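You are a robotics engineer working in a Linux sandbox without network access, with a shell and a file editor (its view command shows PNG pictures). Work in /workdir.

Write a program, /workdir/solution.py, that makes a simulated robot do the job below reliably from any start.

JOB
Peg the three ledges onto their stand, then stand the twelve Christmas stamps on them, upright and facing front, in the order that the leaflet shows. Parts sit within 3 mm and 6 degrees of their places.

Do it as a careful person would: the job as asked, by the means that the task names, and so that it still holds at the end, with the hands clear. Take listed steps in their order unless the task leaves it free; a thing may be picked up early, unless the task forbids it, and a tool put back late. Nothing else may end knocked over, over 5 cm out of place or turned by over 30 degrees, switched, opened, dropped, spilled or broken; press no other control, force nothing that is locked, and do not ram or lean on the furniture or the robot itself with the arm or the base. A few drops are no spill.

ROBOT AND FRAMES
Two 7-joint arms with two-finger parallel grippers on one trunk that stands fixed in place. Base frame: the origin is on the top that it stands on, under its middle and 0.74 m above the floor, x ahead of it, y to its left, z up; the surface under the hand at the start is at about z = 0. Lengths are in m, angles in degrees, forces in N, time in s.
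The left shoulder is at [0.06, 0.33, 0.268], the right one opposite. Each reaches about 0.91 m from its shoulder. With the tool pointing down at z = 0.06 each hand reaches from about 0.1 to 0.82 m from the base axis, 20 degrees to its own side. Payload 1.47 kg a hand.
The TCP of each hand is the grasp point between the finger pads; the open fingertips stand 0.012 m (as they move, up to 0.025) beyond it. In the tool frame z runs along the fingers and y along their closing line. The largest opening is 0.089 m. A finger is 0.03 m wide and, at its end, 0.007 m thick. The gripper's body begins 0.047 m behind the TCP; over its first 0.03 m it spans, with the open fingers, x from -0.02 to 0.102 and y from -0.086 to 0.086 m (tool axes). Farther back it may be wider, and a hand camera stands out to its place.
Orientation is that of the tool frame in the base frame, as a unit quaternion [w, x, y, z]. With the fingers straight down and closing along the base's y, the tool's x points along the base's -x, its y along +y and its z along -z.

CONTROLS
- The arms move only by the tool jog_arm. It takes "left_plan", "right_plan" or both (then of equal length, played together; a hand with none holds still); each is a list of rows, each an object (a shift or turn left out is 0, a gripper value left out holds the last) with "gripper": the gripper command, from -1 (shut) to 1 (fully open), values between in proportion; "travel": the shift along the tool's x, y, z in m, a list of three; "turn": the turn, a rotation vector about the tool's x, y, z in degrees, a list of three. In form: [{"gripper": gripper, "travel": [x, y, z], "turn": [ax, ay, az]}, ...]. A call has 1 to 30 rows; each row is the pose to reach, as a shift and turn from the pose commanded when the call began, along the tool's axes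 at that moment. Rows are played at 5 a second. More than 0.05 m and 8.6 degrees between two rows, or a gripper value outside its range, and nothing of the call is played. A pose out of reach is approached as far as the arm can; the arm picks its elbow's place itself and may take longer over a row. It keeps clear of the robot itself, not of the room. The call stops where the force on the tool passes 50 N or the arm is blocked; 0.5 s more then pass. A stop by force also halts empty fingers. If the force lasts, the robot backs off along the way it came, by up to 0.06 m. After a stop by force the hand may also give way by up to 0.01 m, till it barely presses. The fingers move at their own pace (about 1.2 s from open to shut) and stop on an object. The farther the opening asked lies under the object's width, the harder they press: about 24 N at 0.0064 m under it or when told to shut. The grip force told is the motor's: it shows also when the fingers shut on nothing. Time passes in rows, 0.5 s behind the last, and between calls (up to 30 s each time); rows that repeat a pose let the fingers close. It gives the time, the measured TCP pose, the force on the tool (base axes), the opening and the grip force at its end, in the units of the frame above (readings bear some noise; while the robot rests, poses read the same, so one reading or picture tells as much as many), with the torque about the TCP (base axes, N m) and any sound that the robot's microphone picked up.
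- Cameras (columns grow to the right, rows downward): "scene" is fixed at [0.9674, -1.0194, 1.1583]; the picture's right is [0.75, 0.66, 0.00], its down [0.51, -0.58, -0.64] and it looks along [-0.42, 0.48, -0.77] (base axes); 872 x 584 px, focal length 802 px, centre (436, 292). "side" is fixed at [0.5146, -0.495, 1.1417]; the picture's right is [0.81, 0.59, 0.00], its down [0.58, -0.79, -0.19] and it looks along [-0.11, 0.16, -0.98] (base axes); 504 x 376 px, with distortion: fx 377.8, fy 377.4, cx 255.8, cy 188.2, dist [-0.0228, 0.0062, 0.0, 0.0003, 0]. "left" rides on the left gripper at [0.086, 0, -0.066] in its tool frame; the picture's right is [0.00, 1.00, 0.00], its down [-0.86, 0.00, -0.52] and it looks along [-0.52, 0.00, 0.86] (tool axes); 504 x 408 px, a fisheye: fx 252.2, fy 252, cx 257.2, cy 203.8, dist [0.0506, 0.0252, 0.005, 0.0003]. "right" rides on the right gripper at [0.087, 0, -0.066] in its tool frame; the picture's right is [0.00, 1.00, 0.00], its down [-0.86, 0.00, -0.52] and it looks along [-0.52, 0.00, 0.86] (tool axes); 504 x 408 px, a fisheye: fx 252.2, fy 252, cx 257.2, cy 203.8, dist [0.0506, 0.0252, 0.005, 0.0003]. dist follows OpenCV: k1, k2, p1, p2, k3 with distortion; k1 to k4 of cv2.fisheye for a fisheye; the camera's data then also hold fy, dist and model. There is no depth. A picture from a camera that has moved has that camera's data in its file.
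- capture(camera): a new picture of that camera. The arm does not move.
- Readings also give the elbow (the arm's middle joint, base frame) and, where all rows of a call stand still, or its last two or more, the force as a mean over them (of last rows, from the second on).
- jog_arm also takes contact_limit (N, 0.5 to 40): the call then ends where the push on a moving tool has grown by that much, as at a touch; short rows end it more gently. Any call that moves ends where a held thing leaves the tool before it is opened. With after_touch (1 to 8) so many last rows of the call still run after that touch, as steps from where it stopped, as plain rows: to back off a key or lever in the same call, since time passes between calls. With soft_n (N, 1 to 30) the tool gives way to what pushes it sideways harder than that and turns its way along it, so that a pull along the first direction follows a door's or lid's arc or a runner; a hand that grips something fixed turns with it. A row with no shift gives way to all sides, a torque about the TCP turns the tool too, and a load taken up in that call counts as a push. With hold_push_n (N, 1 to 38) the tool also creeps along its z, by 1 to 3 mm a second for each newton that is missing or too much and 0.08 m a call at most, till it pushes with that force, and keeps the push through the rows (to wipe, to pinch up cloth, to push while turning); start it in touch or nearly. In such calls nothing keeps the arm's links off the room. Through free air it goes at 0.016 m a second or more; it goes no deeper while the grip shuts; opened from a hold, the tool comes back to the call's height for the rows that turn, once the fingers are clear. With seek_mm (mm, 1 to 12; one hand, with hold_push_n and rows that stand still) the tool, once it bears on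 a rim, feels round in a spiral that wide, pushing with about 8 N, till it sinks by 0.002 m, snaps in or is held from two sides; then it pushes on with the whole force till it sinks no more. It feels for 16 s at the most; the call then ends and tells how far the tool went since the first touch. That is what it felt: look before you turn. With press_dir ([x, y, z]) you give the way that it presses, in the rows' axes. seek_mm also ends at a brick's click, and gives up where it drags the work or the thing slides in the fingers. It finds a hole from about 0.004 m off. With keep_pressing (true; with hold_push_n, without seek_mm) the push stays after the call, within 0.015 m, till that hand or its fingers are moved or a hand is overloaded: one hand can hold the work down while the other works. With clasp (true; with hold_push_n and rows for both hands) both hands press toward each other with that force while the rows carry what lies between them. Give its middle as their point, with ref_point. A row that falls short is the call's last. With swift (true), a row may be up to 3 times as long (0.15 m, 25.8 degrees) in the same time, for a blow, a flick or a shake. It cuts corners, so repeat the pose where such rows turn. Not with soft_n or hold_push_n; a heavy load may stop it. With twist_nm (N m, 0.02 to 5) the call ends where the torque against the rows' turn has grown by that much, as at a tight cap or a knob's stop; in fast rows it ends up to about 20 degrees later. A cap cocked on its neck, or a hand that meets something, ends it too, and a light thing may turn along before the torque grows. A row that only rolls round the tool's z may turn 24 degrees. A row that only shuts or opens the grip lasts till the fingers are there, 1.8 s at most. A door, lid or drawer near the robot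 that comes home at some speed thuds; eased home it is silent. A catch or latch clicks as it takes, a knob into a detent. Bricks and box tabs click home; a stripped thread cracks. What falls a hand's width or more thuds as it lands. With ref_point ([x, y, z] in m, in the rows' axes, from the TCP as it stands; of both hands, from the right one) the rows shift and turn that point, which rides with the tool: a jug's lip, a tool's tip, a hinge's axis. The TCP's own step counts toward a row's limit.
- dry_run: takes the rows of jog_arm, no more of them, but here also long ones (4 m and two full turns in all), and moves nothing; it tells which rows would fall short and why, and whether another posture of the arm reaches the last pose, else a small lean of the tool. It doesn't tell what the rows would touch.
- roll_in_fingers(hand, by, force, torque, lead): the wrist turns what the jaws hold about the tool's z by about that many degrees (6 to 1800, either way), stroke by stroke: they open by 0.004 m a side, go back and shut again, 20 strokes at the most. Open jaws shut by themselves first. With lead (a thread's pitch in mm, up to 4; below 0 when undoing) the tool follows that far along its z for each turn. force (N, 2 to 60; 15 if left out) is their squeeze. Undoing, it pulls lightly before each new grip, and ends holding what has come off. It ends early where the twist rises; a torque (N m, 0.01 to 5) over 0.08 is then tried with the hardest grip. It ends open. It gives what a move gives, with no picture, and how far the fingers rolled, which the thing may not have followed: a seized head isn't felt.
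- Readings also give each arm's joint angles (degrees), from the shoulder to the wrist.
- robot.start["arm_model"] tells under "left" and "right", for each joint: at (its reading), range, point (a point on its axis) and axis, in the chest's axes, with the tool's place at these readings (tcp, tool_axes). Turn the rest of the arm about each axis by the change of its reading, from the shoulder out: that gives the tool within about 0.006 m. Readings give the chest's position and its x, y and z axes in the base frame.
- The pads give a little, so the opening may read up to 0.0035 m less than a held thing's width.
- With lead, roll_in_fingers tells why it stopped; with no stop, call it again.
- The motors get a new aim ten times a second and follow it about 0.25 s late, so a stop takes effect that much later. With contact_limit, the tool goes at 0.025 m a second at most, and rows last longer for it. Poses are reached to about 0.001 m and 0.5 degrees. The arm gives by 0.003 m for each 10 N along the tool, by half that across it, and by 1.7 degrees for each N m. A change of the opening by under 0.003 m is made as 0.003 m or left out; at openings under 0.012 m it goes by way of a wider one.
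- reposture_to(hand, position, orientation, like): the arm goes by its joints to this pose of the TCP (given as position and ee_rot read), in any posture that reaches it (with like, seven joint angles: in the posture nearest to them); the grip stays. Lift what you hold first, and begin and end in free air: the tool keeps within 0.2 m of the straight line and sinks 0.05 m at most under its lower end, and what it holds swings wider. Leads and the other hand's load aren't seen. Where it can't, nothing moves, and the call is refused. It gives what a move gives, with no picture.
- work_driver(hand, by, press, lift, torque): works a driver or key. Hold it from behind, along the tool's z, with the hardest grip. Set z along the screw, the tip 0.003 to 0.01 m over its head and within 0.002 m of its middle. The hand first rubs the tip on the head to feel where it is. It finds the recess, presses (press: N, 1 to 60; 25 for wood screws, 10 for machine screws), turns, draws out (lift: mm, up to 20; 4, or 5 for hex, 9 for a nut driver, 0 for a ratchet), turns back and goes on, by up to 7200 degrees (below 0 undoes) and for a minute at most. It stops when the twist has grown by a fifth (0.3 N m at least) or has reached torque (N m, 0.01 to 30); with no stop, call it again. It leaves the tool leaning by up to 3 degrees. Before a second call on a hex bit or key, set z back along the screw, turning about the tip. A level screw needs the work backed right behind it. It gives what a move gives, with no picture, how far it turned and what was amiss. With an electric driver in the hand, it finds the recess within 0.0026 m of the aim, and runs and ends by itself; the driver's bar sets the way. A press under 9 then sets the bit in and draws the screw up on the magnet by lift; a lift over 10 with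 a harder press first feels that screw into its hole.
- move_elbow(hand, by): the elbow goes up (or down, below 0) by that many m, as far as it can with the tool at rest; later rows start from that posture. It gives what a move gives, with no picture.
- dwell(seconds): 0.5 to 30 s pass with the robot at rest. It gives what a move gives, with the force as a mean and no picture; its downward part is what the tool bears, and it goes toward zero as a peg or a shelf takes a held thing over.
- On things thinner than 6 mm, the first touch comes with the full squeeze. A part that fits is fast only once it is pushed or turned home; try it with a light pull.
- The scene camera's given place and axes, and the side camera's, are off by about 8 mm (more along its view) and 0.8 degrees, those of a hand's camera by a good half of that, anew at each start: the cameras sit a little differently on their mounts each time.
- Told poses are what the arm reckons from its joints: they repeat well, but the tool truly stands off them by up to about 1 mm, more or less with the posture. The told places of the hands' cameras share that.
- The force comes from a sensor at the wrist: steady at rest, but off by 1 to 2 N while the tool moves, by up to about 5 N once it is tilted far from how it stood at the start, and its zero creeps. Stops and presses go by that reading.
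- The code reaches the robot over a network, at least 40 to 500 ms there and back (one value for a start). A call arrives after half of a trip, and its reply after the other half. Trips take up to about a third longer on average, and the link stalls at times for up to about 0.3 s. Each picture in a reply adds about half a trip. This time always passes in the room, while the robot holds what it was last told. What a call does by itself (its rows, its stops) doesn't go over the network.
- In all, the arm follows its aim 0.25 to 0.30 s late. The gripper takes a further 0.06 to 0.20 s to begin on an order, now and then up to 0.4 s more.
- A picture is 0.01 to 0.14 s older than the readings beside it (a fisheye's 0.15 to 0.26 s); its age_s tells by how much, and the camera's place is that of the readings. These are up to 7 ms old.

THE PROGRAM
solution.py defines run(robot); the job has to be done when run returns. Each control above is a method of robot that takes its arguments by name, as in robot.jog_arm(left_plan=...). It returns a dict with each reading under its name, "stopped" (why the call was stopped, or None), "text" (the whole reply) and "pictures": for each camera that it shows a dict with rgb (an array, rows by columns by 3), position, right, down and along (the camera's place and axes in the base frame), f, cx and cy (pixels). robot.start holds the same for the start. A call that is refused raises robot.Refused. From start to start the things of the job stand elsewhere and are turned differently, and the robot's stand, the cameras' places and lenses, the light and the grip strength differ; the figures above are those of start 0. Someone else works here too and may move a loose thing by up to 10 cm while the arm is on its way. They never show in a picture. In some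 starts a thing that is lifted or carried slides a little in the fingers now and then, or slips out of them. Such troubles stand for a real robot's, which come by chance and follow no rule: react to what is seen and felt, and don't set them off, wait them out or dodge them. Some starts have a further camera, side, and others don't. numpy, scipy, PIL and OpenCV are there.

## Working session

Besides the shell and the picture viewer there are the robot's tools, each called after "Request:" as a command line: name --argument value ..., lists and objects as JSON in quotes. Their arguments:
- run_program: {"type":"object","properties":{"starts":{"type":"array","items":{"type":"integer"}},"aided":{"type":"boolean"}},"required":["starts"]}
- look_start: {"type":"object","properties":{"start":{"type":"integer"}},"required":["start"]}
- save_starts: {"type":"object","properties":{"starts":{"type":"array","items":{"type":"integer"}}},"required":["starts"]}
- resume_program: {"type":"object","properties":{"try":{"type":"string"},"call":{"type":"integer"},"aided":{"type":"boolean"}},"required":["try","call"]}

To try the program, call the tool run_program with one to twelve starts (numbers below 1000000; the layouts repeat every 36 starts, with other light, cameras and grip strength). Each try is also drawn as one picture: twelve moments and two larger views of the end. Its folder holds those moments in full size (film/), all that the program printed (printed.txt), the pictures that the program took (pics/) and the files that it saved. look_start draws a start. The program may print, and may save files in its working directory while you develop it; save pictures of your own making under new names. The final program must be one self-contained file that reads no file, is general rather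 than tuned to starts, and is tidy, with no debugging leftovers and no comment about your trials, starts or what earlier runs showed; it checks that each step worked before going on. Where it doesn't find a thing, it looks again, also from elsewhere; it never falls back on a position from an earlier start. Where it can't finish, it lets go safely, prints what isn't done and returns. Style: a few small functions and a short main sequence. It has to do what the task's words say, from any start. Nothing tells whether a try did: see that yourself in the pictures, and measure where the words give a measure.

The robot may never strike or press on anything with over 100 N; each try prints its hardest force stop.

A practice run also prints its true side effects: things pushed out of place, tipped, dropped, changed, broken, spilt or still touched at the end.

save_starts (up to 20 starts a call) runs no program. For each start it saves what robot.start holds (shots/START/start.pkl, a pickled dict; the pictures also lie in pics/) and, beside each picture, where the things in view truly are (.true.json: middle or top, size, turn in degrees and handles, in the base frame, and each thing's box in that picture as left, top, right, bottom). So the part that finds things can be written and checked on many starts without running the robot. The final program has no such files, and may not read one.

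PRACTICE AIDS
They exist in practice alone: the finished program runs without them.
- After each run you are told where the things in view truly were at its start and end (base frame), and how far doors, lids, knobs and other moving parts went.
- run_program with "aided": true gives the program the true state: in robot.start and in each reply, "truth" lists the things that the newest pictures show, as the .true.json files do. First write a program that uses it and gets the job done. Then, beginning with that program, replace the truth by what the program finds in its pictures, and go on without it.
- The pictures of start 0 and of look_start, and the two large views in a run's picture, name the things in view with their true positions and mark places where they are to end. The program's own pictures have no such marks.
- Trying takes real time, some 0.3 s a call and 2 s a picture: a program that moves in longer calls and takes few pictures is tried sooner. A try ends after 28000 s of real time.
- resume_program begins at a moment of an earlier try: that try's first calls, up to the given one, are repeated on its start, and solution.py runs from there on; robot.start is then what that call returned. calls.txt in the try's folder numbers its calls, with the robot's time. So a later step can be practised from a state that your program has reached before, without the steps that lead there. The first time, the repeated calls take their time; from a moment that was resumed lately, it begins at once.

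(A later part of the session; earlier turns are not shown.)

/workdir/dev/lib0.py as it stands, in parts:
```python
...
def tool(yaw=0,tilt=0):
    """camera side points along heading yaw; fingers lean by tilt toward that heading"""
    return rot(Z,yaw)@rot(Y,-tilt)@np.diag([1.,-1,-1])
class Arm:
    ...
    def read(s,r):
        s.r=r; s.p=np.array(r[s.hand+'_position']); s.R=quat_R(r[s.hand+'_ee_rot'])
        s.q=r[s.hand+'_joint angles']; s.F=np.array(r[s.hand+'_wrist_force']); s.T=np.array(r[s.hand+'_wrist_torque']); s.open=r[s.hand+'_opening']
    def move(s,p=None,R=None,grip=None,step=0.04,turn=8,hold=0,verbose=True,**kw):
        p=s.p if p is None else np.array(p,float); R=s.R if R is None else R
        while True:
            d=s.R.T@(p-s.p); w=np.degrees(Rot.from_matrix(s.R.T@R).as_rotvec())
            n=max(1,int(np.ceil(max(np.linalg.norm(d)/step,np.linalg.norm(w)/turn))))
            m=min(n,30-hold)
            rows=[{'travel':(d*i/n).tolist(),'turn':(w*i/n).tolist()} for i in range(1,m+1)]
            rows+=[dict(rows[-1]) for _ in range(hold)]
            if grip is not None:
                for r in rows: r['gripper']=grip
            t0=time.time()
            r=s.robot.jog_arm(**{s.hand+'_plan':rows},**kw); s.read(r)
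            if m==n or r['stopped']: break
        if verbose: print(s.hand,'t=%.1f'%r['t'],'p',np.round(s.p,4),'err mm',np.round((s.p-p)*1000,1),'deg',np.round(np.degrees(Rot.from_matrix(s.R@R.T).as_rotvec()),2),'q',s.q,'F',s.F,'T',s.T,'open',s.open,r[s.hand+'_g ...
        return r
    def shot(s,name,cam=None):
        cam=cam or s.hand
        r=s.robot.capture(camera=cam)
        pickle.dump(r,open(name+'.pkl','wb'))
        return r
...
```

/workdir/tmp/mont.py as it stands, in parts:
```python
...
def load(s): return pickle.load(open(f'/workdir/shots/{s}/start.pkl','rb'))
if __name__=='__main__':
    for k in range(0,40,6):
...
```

```bash
cd /workdir; cut -c1-200 runs/005_start2/printed.txt | head -20; cat > tmp/show.py <<'EOF'
import pickle, numpy as np, cv2, sys
def pic(f):
    r=pickle.load(open(f,'rb')); return list(r['pictures'].values())[0]
def mont(ims,cols,out='/workdir/tmp/a.png',scale=1):
    h=max(i.shape[0] for i in ims); w=max(i.shape[1] for i in ims)
    ims=[np.pad(i,((0,h-i.shape[0]),(0,w-i.shape[1]),(0,0))) for i in ims]
    while len(ims)%cols: ims.append(np.zeros_like(ims[0]))
    m=np.vstack([np.hstack(ims[i:i+cols]) for i in range(0,len(ims),cols)])
    if scale!=1: m=cv2.resize(m,None,fx=scale,fy=scale,interpolation=cv2.INTER_CUBIC if scale>1 else cv2.INTER_AREA)
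    cv2.imwrite(out,m)
if __name__=='__main__':
    d=sys.argv[1]; cols=int(sys.argv[2]); sc=float(sys.argv[3]); ims=[]
    for n in sys.argv[4:]:
        im=(pic(f'{d}/{n}.pkl')['rgb'][:,:,::-1] if not n.endswith('.png') else cv2.imread(f'{d}/{n}')).copy(); cv2.putText(im,n,(5,15),0,.5,(0,0,255),1); ims.append(im)
    mont(ims,cols,scale=sc)
EOF
python3 tmp/show.py runs/005_start2 4 1 a0 a1 a2 a3 a4 a5 a6 a7 a8 a9 a10 a11
```

```text
left t=2.8 p [0.4003 0.2493 0.3   ] err mm [ 0.3 -0.7  0. ] deg [0. 0. 0.] q [14.3, -25.2, -0.8, 129.4, -0.3, 75.9, -166.4] F [-0.1 -0.1  0. ] T [ 0.   -0.03  0.  ] open 0.0888 0.0 None []
right t=5.9 p [ 0.42   -0.3997  0.3   ] err mm [0.  0.3 0. ] deg [ 0.16  0.   -0.03] q [-40.2, -24.3, 24.2, 126.5, 10.1, 76.1, 68.6] F [ 0.3 -0.2 -0.2] T [0.04 0.05 0.  ] open 0.0888 0.0 None []
right t=8.9 p [ 0.42   -0.3153  0.3   ] err mm [ 0.  -0.3  0. ] deg [-0.34 -0.34  0.11] q [-19.8, -24.8, 18.4, 127.9, 7.6, 75.7, -4.9] F [ 0.3 -0.1  0.2] T [0.01 0.02 0.  ] open 0.0888 0.1 None []
right t=10.2 p [ 0.4193 -0.3148  0.2498] err mm [-0.7  0.2 -0.2] deg [ 0.13  0.41 -0.1 ] q [-17.9, -35.8, 18.3, 148.0, 14.0, 52.4, -8.7] F [0.2 0.  0.7] T [-0.01  0.05 -0.01] open 0.0888 0.1 None []
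right t=12.1 p [ 0.5209 -0.4195  0.1002] err mm [0.9 0.5 0.2] deg [0.23 0.18 0.03] q [-25.4, 4.4, 13.9, 140.7, 6.1, 20.6, -17.1] F [ 0.1 -0.1  0.8] T [ 0.01  0.03 -0.01] open 0.0888 0.0 None []
right t=13.2 p [ 0.5199 -0.4405  0.0443] err mm [-0.1 -0.5 -0.7] deg [-0.24 -0.06  0.08] q [-26.1, 14.0, 11.8, 140.9, 4.4, 10.7, -19.2] F [0.1 0.1 0.9] T [ 0.    0.05 -0.01] open 0.0888 0.0 None []
right t=14.5 p [ 0.4494 -0.4396  0.1004] err mm [-0.6  0.4  0.4] deg [-0.11 -0.46 -0.34] q [-25.4, -0.7, 9.8, 141.2, 0.1, 39.0, -15.5] F [ 0.1  0.1 -0.2] T [ 0.    0.02 -0.01] open 0.0888 0.1 None []
right t=16.0 p [ 0.4401 -0.4205  0.0905] err mm [ 0.1 -0.5  0.5] deg [0.14 0.38 0.08] q [-20.3, 20.1, 10.7, 114.5, -8.6, 76.1, -5.0] F [-0.9 -0.3 -1.1] T [ 0.05 -0.01 -0.02] open 0.0888 0.1 None []
right t=18.2 p [ 0.4399 -0.3146  0.1197] err mm [-0.1  0.4 -0.3] deg [ 0.03 -0.33  0.36] q [-13.0, 29.1, 17.2, 100.6, -4.6, 96.2, 6.7] F [-1.3 -1.  -0.5] T [ 0.12 -0.07 -0.12] open 0.0888 0.1 None []
right t=20.2 p [ 0.4404 -0.3162  0.2493] err mm [ 0.4 -1.2 -0.7] deg [0.34 0.23 0.  ] q [-15.8, -18.5, 16.0, 131.4, 5.7, 66.7, -2.9] F [ 0.  -0.1  0.1] T [0.02 0.   0.  ] open 0.0888 0.0 None []
right t=22.4 p [ 0.4488 -0.6214  0.2017] err mm [-1.2 -1.4  1.7] deg [ 0.11  0.   -0.34] q [-30.6, 4.6, -6.4, 116.0, 0.7, 59.5, -37.1] F [-0.3  0.3  0.2] T [-0.06 -0.04  0.  ] open 0.0888 0.0 None []
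right t=24.6 p [ 0.4501 -0.6184  0.2016] err mm [0.1 1.6 1.6] deg [-0.53 -0.02  0.21] q [-30.1, -7.4, -10.9, 137.8, 35.9, 31.0, -69.8] F [0.5 0.  1.5] T [-0.01  0.17 -0.01] open 0.0888 0.1 None []
right t=26.1 p [ 0.4503 -0.6197  0.099 ] err mm [ 0.3  0.3 -1. ] deg [ 0.26 -0.03 -0.02] q [-27.7, 7.3, -15.4, 139.8, 96.3, 30.6, -129.1] F [0.3 0.  2.4] T [ 0.    0.27 -0.01] open 0.0888 0.0 None []
right t=29.2 p [ 0.4497 -0.6191  0.3005] err mm [-0.3  0.9  0.5] deg [-0.11 -0.11  0.23] q [-26.4, 1.0, -10.2, 103.9, 0.2, 75.0, -36.9] F [ 0.1 -0.2  0. ] T [0.04 0.02 0.  ] open 0.0888 0.0 None []
right t=30.9 p [ 0.2994 -0.6595  0.2201] err mm [-0.6  0.5  0.1] deg [-0.1   0.14 -0.25] q [-30.7, -7.1, -15.4, 125.5, -16.8, 68.6, -58.5] F [-0.3 -0.5 -0.6] T [ 0.07 -0.01 -0.02] open 0.0888 0.3 None
right t=34.5 p [ 0.4503 -0.3148  0.2502] err mm [0.3 0.2 0.2] deg [0.   0.   0.11] q [-15.9, -16.8, 16.5, 129.7, 5.1, 66.4, -2.3] F [ 0.  -0.2  0. ] T [ 0.02  0.   -0.01] open 0.0888 0.1 None []
right t=36.7 p [ 0.4504 -0.01    0.2503] err mm [0.4 0.  0.3] deg [-0.23  0.    0.11] q [1.8, 7.6, 39.8, 106.1, -5.4, 68.2, 43.2] F [ 0.1 -0.3 -0.3] T [0.05 0.03 0.  ] open 0.0888 0.0 None []
right t=39.2 p [ 0.4512 -0.0095  0.1008] err mm [1.2 0.5 0.8] deg [ 0.43 -0.03 -0.44] q [9.3, 12.8, 38.5, 135.7, -94.3, 37.8, 127.6] F [0.7 0.  2.6] T [ 0.    0.33 -0.01] open 0.0888 0.0 None []
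right t=42.2 p [ 0.4493 -0.0091  0.2488] err mm [-0.7  0.9 -1.2] deg [-0.34  0.    0.34] q [-0.7, 8.1, 42.7, 106.1, -6.2, 68.2, 43.8] F [ 0.1 -0.3  0.2] T [0.04 0.03 0.  ] open 0.0888 0.0 None []
right t=45.2 p [ 0.3994 -0.3152  0.2491] err mm [-0.6 -0.2 -0.9] deg [0.32 0.32 0.  ] q [-6.2, -26.3, 7.3, 138.3, 3.8, 68.1, -91.0] F [-0.1 -0.1  0. ] T [0.02 0.   0.  ] open 0.0888 0.1 None []
```

View /workdir/tmp/a.png

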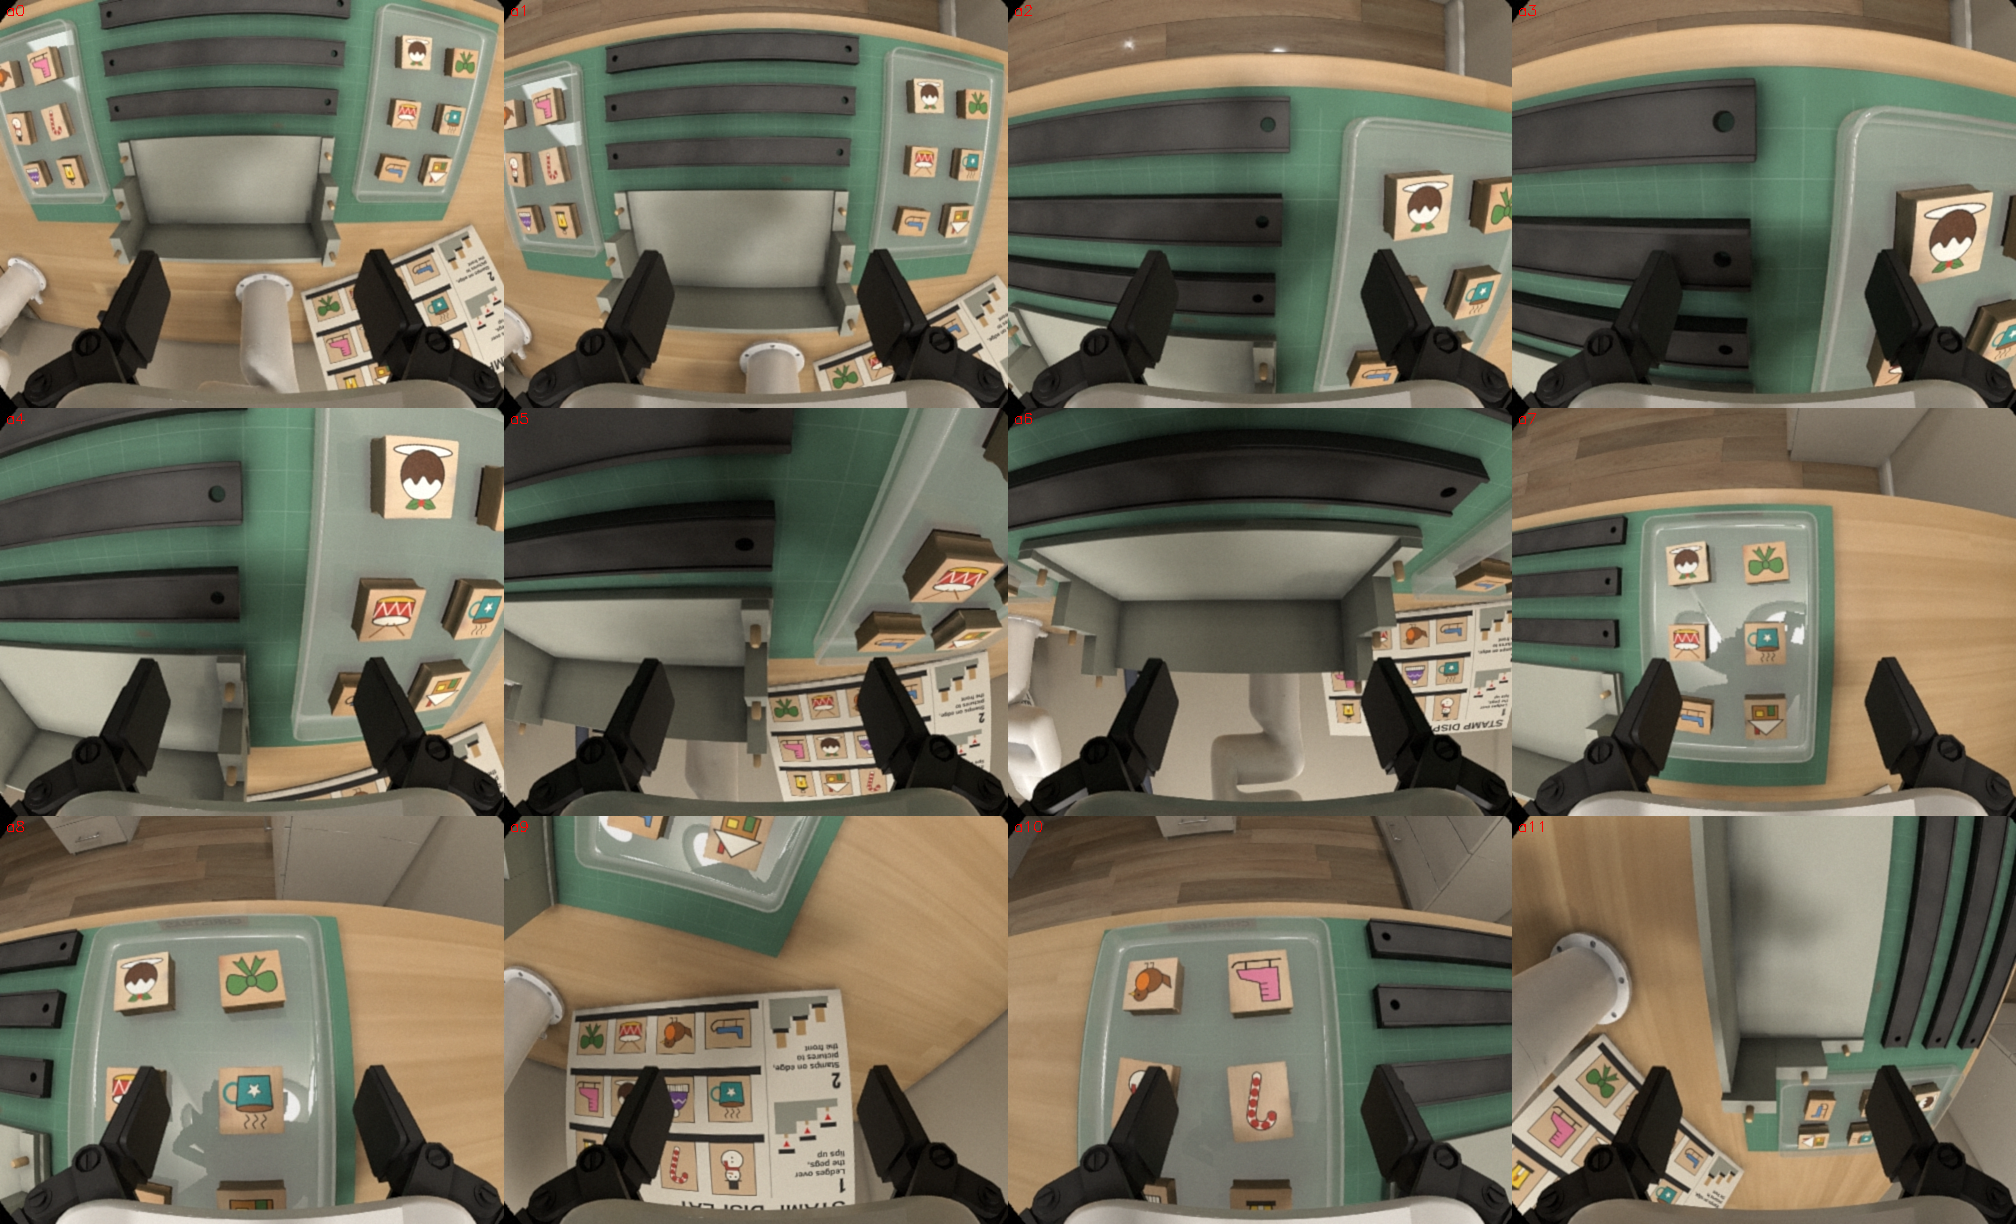

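```bash
cd /workdir; python3 tmp/show.py runs/005_start2 2 1 s2 s3 s5 s6; cp tmp/a.png tmp/b.png; python3 tmp/show.py runs/005_start2 2 2 a3 a5
```

```text
(no output)
```

View /workdir/tmp/b.png

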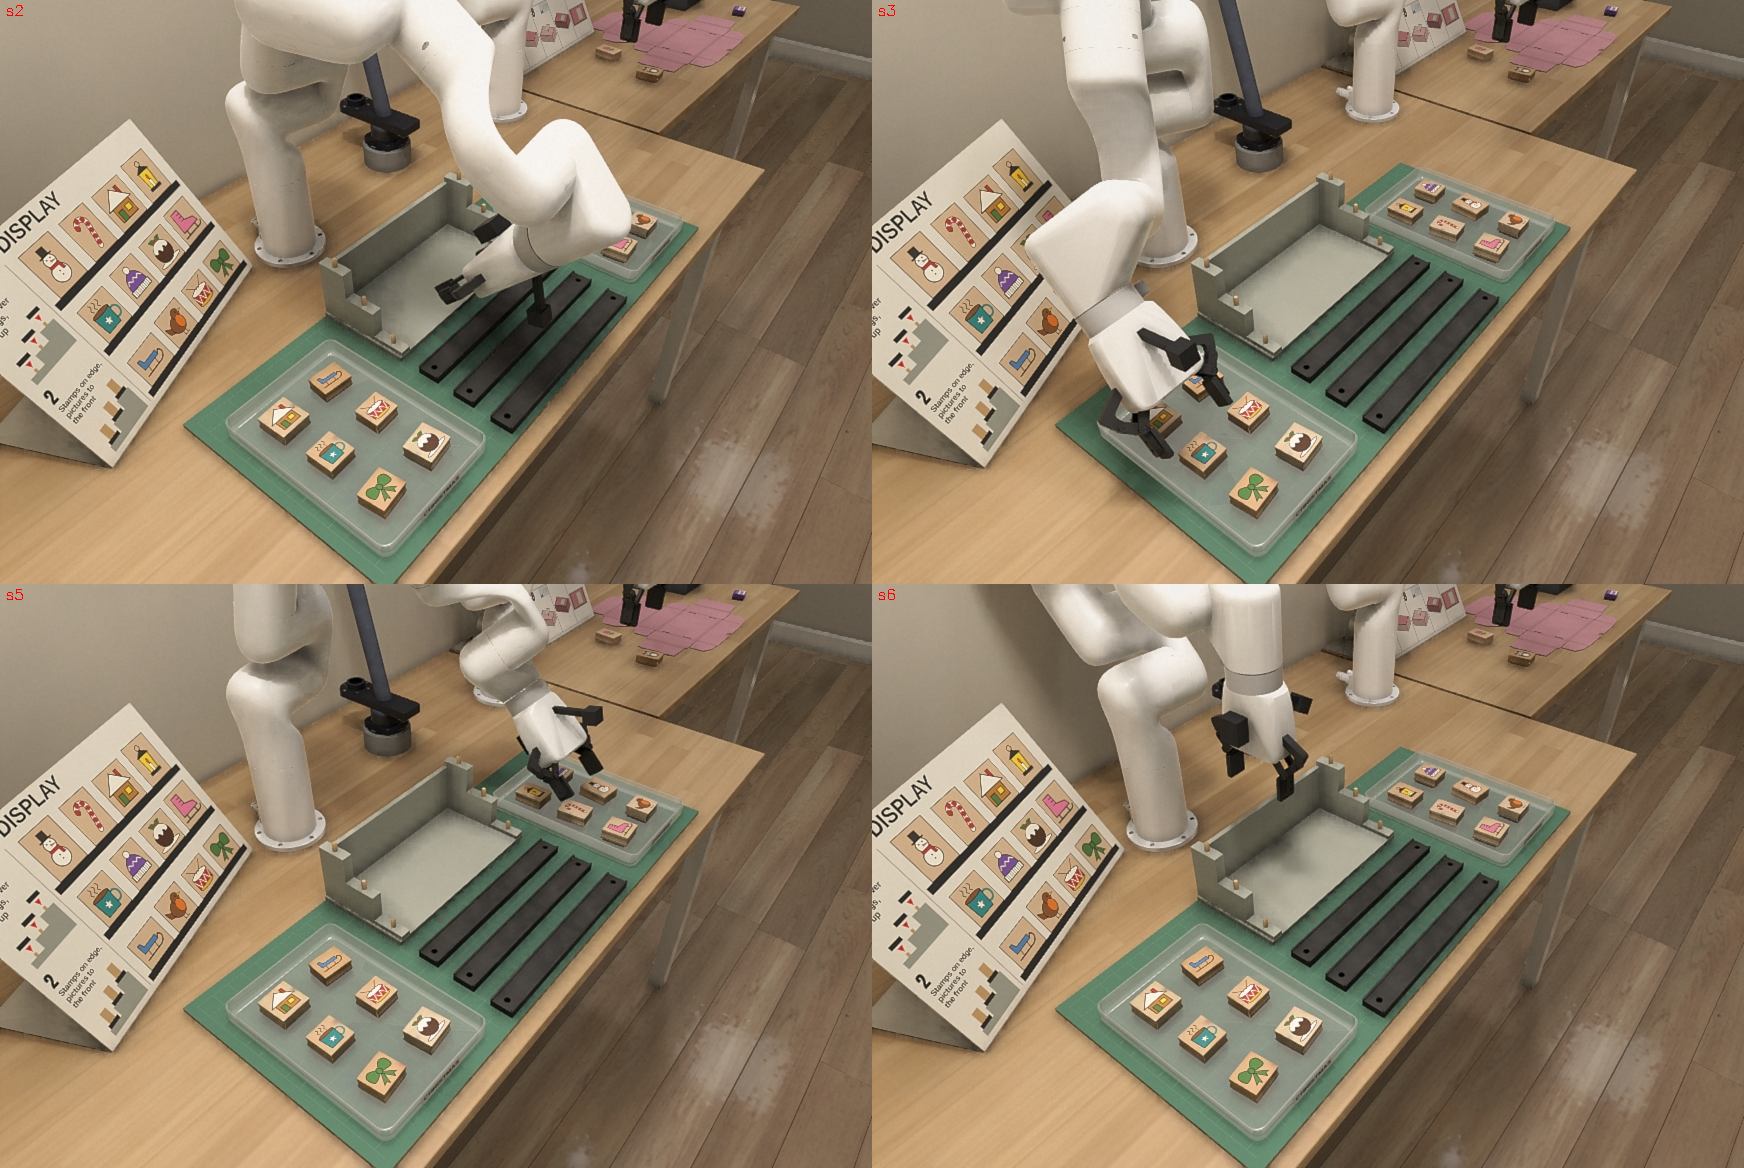

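View /workdir/tmp/a.png

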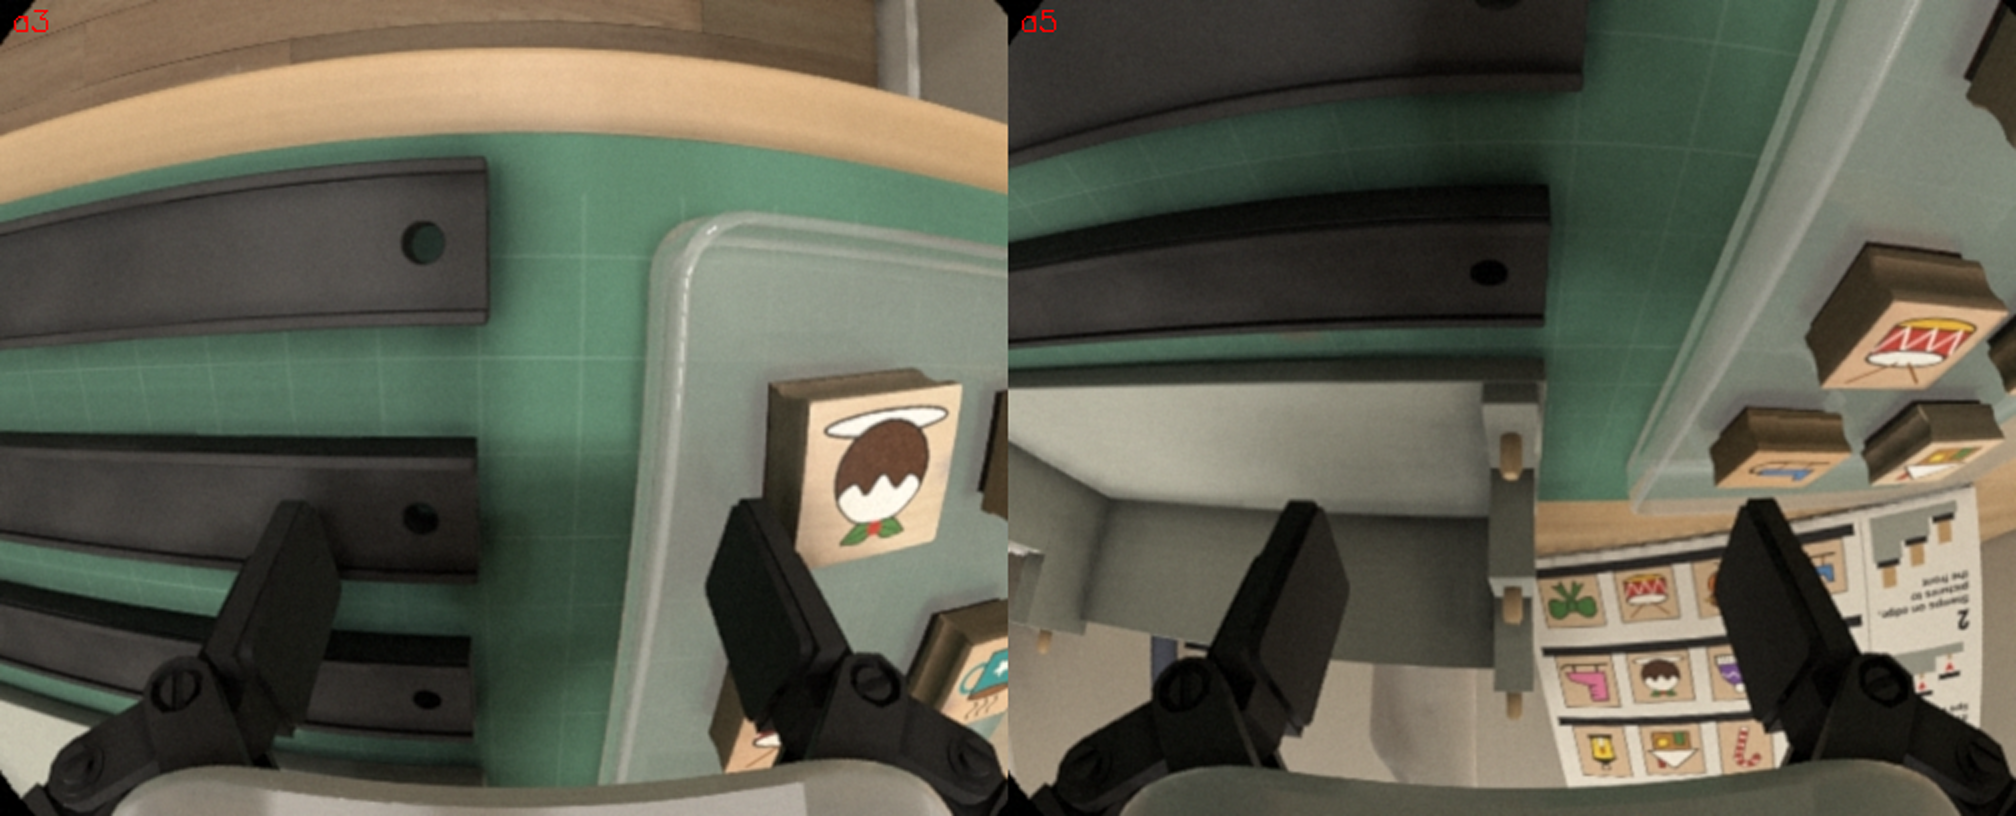

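```bash
cd /workdir; cat > dev/cam0.py <<'EOF'
import numpy as np, cv2, pickle
from scipy.spatial.transform import Rotation as Rot
class View:
    def __init__(s,pic,fix=np.zeros(6)):
        s.pic=pic; s.rgb=pic['rgb']; s.f=np.array([pic['f'],pic.get('fy',pic['f'])]); s.c=np.array([pic['cx'],pic['cy']])
        s.k=np.array(pic.get('dist',np.zeros(5)),float); s.fish=pic.get('model')=='fisheye'
        u,_,vt=np.linalg.svd(np.array([pic['right'],pic['down'],pic['along']]).T); s.R0=u@vt; s.p0=np.array(pic['position'],float); s.set(fix)
    def set(s,fix):
        s.p=s.p0+s.R0@fix[:3]; s.R=s.R0@Rot.from_rotvec(fix[3:6]).as_matrix(); return s
    def local(s,v):
        r=np.hypot(v[...,0],v[...,1])+1e-12
        if s.fish:
            t=np.arctan2(r,v[...,2]); t2=t*t; d=t*(1+t2*(s.k[0]+t2*(s.k[1]+t2*(s.k[2]+t2*s.k[3]))))
        else:
            t=r/np.maximum(v[...,2],1e-6); t2=t*t; d=t*(1+t2*(s.k[0]+t2*s.k[1]))
        return v[...,:2]*(d/r)[...,None]*s.f+s.c
    def px(s,P): return s.local((np.asarray(P,float)-s.p)@s.R)
    def lray(s,uv):
        m=(np.asarray(uv,float)-s.c)/s.f; d=np.linalg.norm(m,axis=-1)+1e-12; t=d.copy()
        for _ in range(20):
            t2=t*t; t=d/(1+t2*(s.k[0]+t2*(s.k[1]+(t2*(s.k[2]+t2*s.k[3]) if s.fish else 0))))
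        if not s.fish: t=np.arctan(t)
        return np.concatenate([m*(np.sin(t)/d)[...,None],np.cos(t)[...,None]],-1)
    def ray(s,uv): return s.lray(uv)@s.R.T
    def hit(s,uv,z):
        r=s.ray(uv); return s.p+r*((z-s.p[2])/r[...,2])[...,None]
    def sample(s,P,interp=cv2.INTER_CUBIC):
        uv=s.px(P).astype(np.float32); return cv2.remap(s.rgb,uv[...,0],uv[...,1],interp)
def grid(o,a,b,na,nb): return np.array(o)+np.arange(nb)[:,None,None]*np.array(b)+np.arange(na)[None,:,None]*np.array(a)
def vload(f,fix=np.zeros(6)):
    r=pickle.load(open(f,'rb')); return View(list(r['pictures'].values())[0],fix)
def tri(views,uvs):
    A=np.zeros((3,3)); b=np.zeros(3)
    for v,uv in zip(views,uvs):
        r=v.ray(uv); M=np.eye(3)-np.outer(r,r); A+=M; b+=M@v.p
    return np.linalg.solve(A,b)
EOF
cat > tmp/cal.py <<'EOF'
import sys; sys.path[:0]=['/workdir/tmp','/workdir/dev']
from cam0 import *
from scipy.optimize import least_squares
np.set_printoptions(precision=4,suppress=True,linewidth=160)
def matches(V,z=0.03,res=0.001):
    G=grid([0.1,-0.85,z],[0,res,0],[res,0,0],int(1.05/res),int(0.6/res)); sift=cv2.SIFT_create(contrastThreshold=0.02); F=[]
    for v in V:
        im=v.sample(G); uv=v.px(G)
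        ok=(uv[...,0]>10)&(uv[...,0]<494)&(uv[...,1]>5)&(uv[...,1]<380)&((uv[...,1]<240)|(abs(uv[...,0]-255)<70))&((G-v.p)@v.R[:,2]>0)
        k,d=sift.detectAndCompute(cv2.cvtColor(im,cv2.COLOR_RGB2GRAY),ok.astype(np.uint8))
        xy=np.array([q.pt for q in k]); W=np.array([0.1,-0.85,z])+np.c_[xy[:,1],xy[:,0],0*xy[:,0]]*res
        F.append((W,d,v.px(W)))
    M=[]
    for i in range(len(V)):
        for j in range(i):
            for a,b in cv2.BFMatcher().knnMatch(F[i][1],F[j][1],k=2):
                if a.distance<0.7*b.distance and np.linalg.norm(F[i][0][a.queryIdx]-F[j][0][a.trainIdx])<0.03:
                    M.append((i,j,*F[i][2][a.queryIdx],*F[j][2][a.trainIdx]))
    return np.unique(np.array(M),axis=0)
def calib(V,M):
    I,J=M[:,0].astype(int),M[:,1].astype(int); la=V[0].lray(M[:,2:4]); lb=V[0].lray(M[:,4:6])
    def res(x):
        for v in V: v.set(x)
        R=np.array([v.R for v in V]); P=np.array([v.p for v in V])
        a=np.einsum('nij,nj->ni',R[I],la); b=np.einsum('nij,nj->ni',R[J],lb); n=np.cross(a,b); n/=np.linalg.norm(n,axis=1)[:,None]
        return ((P[I]-P[J])*n).sum(1)*1000
    x=np.zeros(6)
    for fs in (2,0.5,0.3): x=least_squares(res,x,loss='cauchy',f_scale=fs,x_scale=[1e-3]*3+[3e-3]*3).x
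    r=res(x); print(len(r),'fix mm',x[:3]*1000,'deg',np.degrees(x[3:]),'med',np.median(abs(r)),'before',np.median(abs(res(0*x)))); res(x)
    return x
if __name__=='__main__':
    V=[vload(f'runs/005_start2/a{i}.pkl') for i in range(12)]
    M=matches(V); x=calib(V,M); np.save('tmp/fix005.npy',x)
    import collections; print(collections.Counter(zip(M[:,0].astype(int).tolist(),M[:,1].astype(int).tolist())))
EOF
python3 tmp/cal.py
```

```text
721 fix mm [0.8583 2.9795 1.1071] deg [-0.1401 -0.4298  0.5389] med 0.7079525121537321 before 1.6842412942954208
Counter({(1, 0): 239, (7, 1): 46, (8, 7): 38, (7, 0): 31, (3, 2): 24, (4, 2): 24, (7, 4): 22, (8, 2): 21, (4, 1): 20, (2, 1): 19, (8, 1): 18, (8, 4): 18, (4, 0): 17, (2, 0): 16, (7, 2): 15, (5, 1): 14, (8, 0): 13, (11, 1): 13, (5, 0): 12, (7, 5): 11, (11, 0): 11, (5, 4): 10, (4, 3): 6, (9, 7): 6, (10, 0): 6, (10, 1): 6, (11, 5): 6, (3, 1): 5, (8, 3): 5, (11, 6): 5, (7, 3): 4, (3, 0): 3, (5, 2): 3, (6, 5): 3, (9, 0): 3, (11, 7): 3, (6, 2): 2, (6, 0): 1, (7, 6): 1, (9, 1): 1})
```

```bash
cd /workdir; cat > dev/e2.py <<'EOF'
def run(robot):
    L=Arm(robot,'left'); A=Arm(robot,'right')
    r=L.move([0.40,0.25,0.30])
    A.move([0.42,-0.40,0.30],tool(-89,0))
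    A.move([0.42,-0.315,0.30],tool(0,0))
    def settle():
        for i in range(4):
            r=robot.capture(camera='right'); p=r['pictures']['right']; print('   ',p['position'],p['along'],p['right'],p['age_s'],r['taken'])
            if i>0:
                r=robot.dwell(seconds=0.5); A.read(r); print('   dwell',r['t'],A.p,r['right_ee_rot'],A.q)
    settle()
    A.move([0.45,-0.55,0.2],tool(0,30)); settle()
    for d in ([.001,0,0],[.001,0,0],[.001,0,0],[-.001,0,0],[-.001,0,0],[0,.0005,0],[0,.0005,0],[0,-.0005,0],[0,-.0005,0]):
        r=robot.jog_arm(right_plan=[{'travel':(A.R.T@np.array(d)).tolist()}]*3); A.read(r); print('step',d,A.p,r['right_ee_rot'])
    for w in (.2,.2,.2,-.2,-.2,-.2):
        r=robot.jog_arm(right_plan=[{'turn':[0,0,w]}]*3); A.read(r); p=robot.capture(camera='right')['pictures']['right']; print('turn',w,A.p,r['right_ee_rot'],p['right'],A.q)
    A.move([0.45,-0.315,0.25],tool(0,0),hold=3)
    n=0
    def sh(p,R):
        nonlocal n
        A.move(p,R,hold=4); A.shot('c%d'%n); n+=1
    sh([0.45,-0.315,0.25],tool(0,15))
    sh([0.45,-0.5,0.15],tool(0,20))
    sh([0.45,-0.5,0.15],tool(60,20))
    sh([0.45,-0.5,0.15],tool(-60,20))
    sh([0.45,-0.5,0.15],tool(-60,-10))
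    sh([0.50,-0.45,0.15],tool(0,-20))
    sh([0.42,-0.42,0.18],tool(0,0))
    sh([0.40,-0.36,0.18],tool(-90,20))
    sh([0.40,-0.2,0.18],tool(-90,0))
    sh([0.40,-0.12,0.18],tool(0,0))
    sh([0.40,-0.2,0.18],tool(90,20))
    sh([0.40,-0.35,0.18],tool(90,0))
    sh([0.50,-0.05,0.15],tool(0,0))
    sh([0.45,-0.05,0.15],tool(0,30))
    sh([0.45,-0.265,0.22],tool(0,-10))
    sh([0.33,-0.68,0.32],tool(-25,-20))
    sh([0.28,-0.70,0.30],tool(-25,-10))
    sh([0.26,-0.72,0.30],tool(-25,10))
    A.move([0.45,-0.15,0.25],tool(0,0),hold=3)
    L.move([0.45,0.15,0.22],tool(90,-55),hold=3); L.shot('l0')
    A.move(grip=0,hold=8); L.shot('l1')
    A.move(R=tool(90,0),hold=3); L.shot('l2')
    A.move(grip=1,hold=8); L.shot('l3')
    A.move(grip=-1,hold=8); L.shot('l4')
EOF
cat dev/lib0.py dev/e2.py > solution.py
```

```text
(no output)
```

Request:
run_program --starts '[2]' --aided true

```text
start 2: the program ran to its end; ended at 115 s after 87 calls; force stops 0; side effects: none; picture: runs/006_start2/film.png
truly, at the start (base frame, m): ledge stand middle [0.327, -0.265, 0.07], turned 90.0 degrees; stamp ledge middle [0.588, -0.269, 0.015], turned 90.0 degrees; stamp ledge middle [0.522, -0.265, 0.015], turned 90.0 degrees; stamp ledge middle [0.456, -0.261, 0.015], turned 90.0 degrees; sled stamp middle [0.363, -0.527, 0.023], turned 84.0 degrees; robin stamp middle [0.537, 0.083, 0.023], turned 91.0 degrees; drum stamp middle [0.45, -0.527, 0.023], turned 91.0 degrees; bow stamp middle [0.537, -0.613, 0.023], turned 96.0 degrees; cocoa stamp middle [0.45, -0.613, 0.023], turned 91.0 degrees; wool hat stamp middle [0.363, 0.083, 0.023], turned 92.0 degrees; pudding stamp middle [0.537, -0.527, 0.023], turned 96.0 degrees; skate stamp middle [0.537,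 -0.003, 0.023], turned 95.0 degrees; snowman stamp middle [0.45, 0.083, 0.023], turned 84.0 degrees; candy cane stamp middle [0.45, -0.003, 0.023], turned 96.0 degrees; cottage stamp middle [0.363, -0.613, 0.023], turned 91.0 degrees; lantern stamp middle [0.363, -0.003, 0.023], turned 90.0 degrees
truly, at the end (base frame, m): ledge stand middle [0.327, -0.265, 0.07], turned 90.0 degrees; stamp ledge middle [0.588, -0.269, 0.015], turned 90.0 degrees; stamp ledge middle [0.522, -0.265, 0.015], turned 90.0 degrees; stamp ledge middle [0.456, -0.261, 0.015], turned 90.0 degrees; sled stamp middle [0.363, -0.527, 0.023], turned 84.0 degrees; robin stamp middle [0.537, 0.083, 0.023], turned 91.0 degrees; drum stamp middle [0.45, -0.527, 0.023], turned 91.0 degrees; bow stamp middle [0.537, -0.613, 0.023], turned 96.0 degrees; cocoa stamp middle [0.45, -0.613, 0.023], turned 91.0 degrees; wool hat stamp middle [0.363, 0.083, 0.023], turned 92.0 degrees; pudding stamp middle [0.537, -0.527, 0.023], turned 96.0 degrees; skate stamp middle [0.537, -0.003, 0.023], turned 95.0 degrees; snowman stamp middle [0.45, 0.083, 0.023], turned 84.0 degrees; candy cane stamp middle [0.45, -0.003, 0.023], turned 96.0 degrees; cottage stamp middle [0.363, -0.613, 0.023], turned 91.0 degrees; lantern stamp middle [0.363, -0.003, 0.023], turned 90.0 degrees
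0.08 0.  ] q [-18.5, -22.3, 14.3, 146.5, 6.8, 55.5, -99.1] F [ 0.3  0.  -0.3] T [ 0.    0.05 -0.01] open 0.0888 0.2 None []
right t=79.5 p [ 0.4985 -0.0496  0.1494] err mm [-1.5  0.4 -0.6] deg [-0.11  0.11  0.  ] q [-4.7, 18.6, 40.5, 111.8, -14.8, 54.9, 43.0] F [ 0.2 -0.1 -0.1] T [ 0.02  0.04 -0.01] open 0.0888 0.0 None []
right t=81.8 p [ 0.4501 -0.0504  0.1498] err mm [ 0.1 -0.4 -0.2] deg [-0.22 -0.02 -0.06] q [-1.2, -2.5, 39.9, 140.7, -45.5, 23.9, 78.3] F [0.6 0.4 1.3] T [-0.04  0.16 -0.04] open 0.0888 0.0 None []
right t=84.5 p [ 0.4505 -0.2652  0.2194] err mm [ 0.5 -0.2 -0.6] deg [ 0.25 -0.13  0.21] q [-2.2, -5.8, 10.3, 123.2, 2.7, 72.2, 6.7] F [-0.1 -0.4 -0.6] T [ 0.06  0.   -0.02] open 0.0888 0.1 None []
right t=88.4 p [ 0.3303 -0.6794  0.3208] err mm [0.3 0.6 0.8] deg [-0.15 -0.04  0.28] q [-29.0, 9.0, -20.8, 89.9, -5.3, 99.6, -25.3] F [-0.6 -0.3 -0.2] T [ 0.06 -0.07 -0.03] open 0.0888 0.1 None []
right t=90.3 p [ 0.2802 -0.6996  0.2996] err mm [ 0.2  0.4 -0.4] deg [ 0.03  0.22 -0.39] q [-32.0, -2.5, -23.8, 106.4, -6.2, 84.7, -29.2] F [-0.3 -0.4 -0.3] T [ 0.07 -0.02 -0.01] open 0.0888 0.0 None []
right t=92.4 p [ 0.2599 -0.7207  0.3005] err mm [-0.1 -0.7  0.5] deg [ 0.05 -0.11  0.31] q [-34.5, -16.0, -28.2, 121.8, -1.4, 64.3, -37.0] F [ 0.6 -0.3  0.3] T [ 0.05  0.1  -0.01] open 0.0888 0.1 None []
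right t=97.0 p [ 0.4518 -0.15    0.2496] err mm [ 1.8  0.  -0.4] deg [ 0.11 -0.11 -0.11] q [-9.0, -9.8, 31.7, 122.3, 5.6, 65.9, 20.2] F [ 0.4 -0.2 -0.1] T [ 0.03  0.05 -0.01] open 0.0888 0.1 None []
left t=100.3 p [0.4347 0.1799 0.2443] err mm [-15.3  29.9  24.3] deg [13.09 13.06 24.73] q [105.1, -115.5, -60.0, 141.8, -75.0, 88.5, -175.2] F [ 0.1 -0.2  0.2] T [0.04 0.01 0.  ] open 0.0888 0.0 None []
right t=103.7 p [ 0.4519 -0.1503  0.2495] err mm [ 0.1 -0.3 -0.1] deg [0. 0. 0.] q [-9.0, -9.7, 31.7, 122.3, 5.6, 65.9, 20.1] F [ 0.1 -0.1  0. ] T [ 0.02  0.02 -0.01] open 0.0449 0.0 None []
right t=107.4 p [ 0.4521 -0.1503  0.2499] err mm [0.2 0.  0.4] deg [ 0.16  0.16 -0.16] q [-0.4, -8.9, 23.6, 122.1, 4.1, 66.0, -68.6] F [ 0.2 -0.3 -0.2] T [0.05 0.02 0.  ] open 0.0449 0.1 None []
right t=110.8 p [ 0.4522 -0.1504  0.2498] err mm [ 0.1 -0.1 -0.1] deg [-0.32 -0.32  0.  ] q [-0.4, -8.9, 23.8, 122.2, 3.7, 65.9, -68.3] F [ 0.3 -0.2  0. ] T [0.04 0.04 0.  ] open 0.0888 0.1 None []
right t=114.5 p [ 0.4522 -0.1504  0.2497] err mm [ 0.   0.  -0.1] deg [0. 0. 0.] q [-0.4, -8.9, 23.8, 122.2, 3.7, 65.9, -68.3] F [ 0.3 -0.2  0.1] T [0.03 0.05 0.  ] open 0.0 20.5 None []
```

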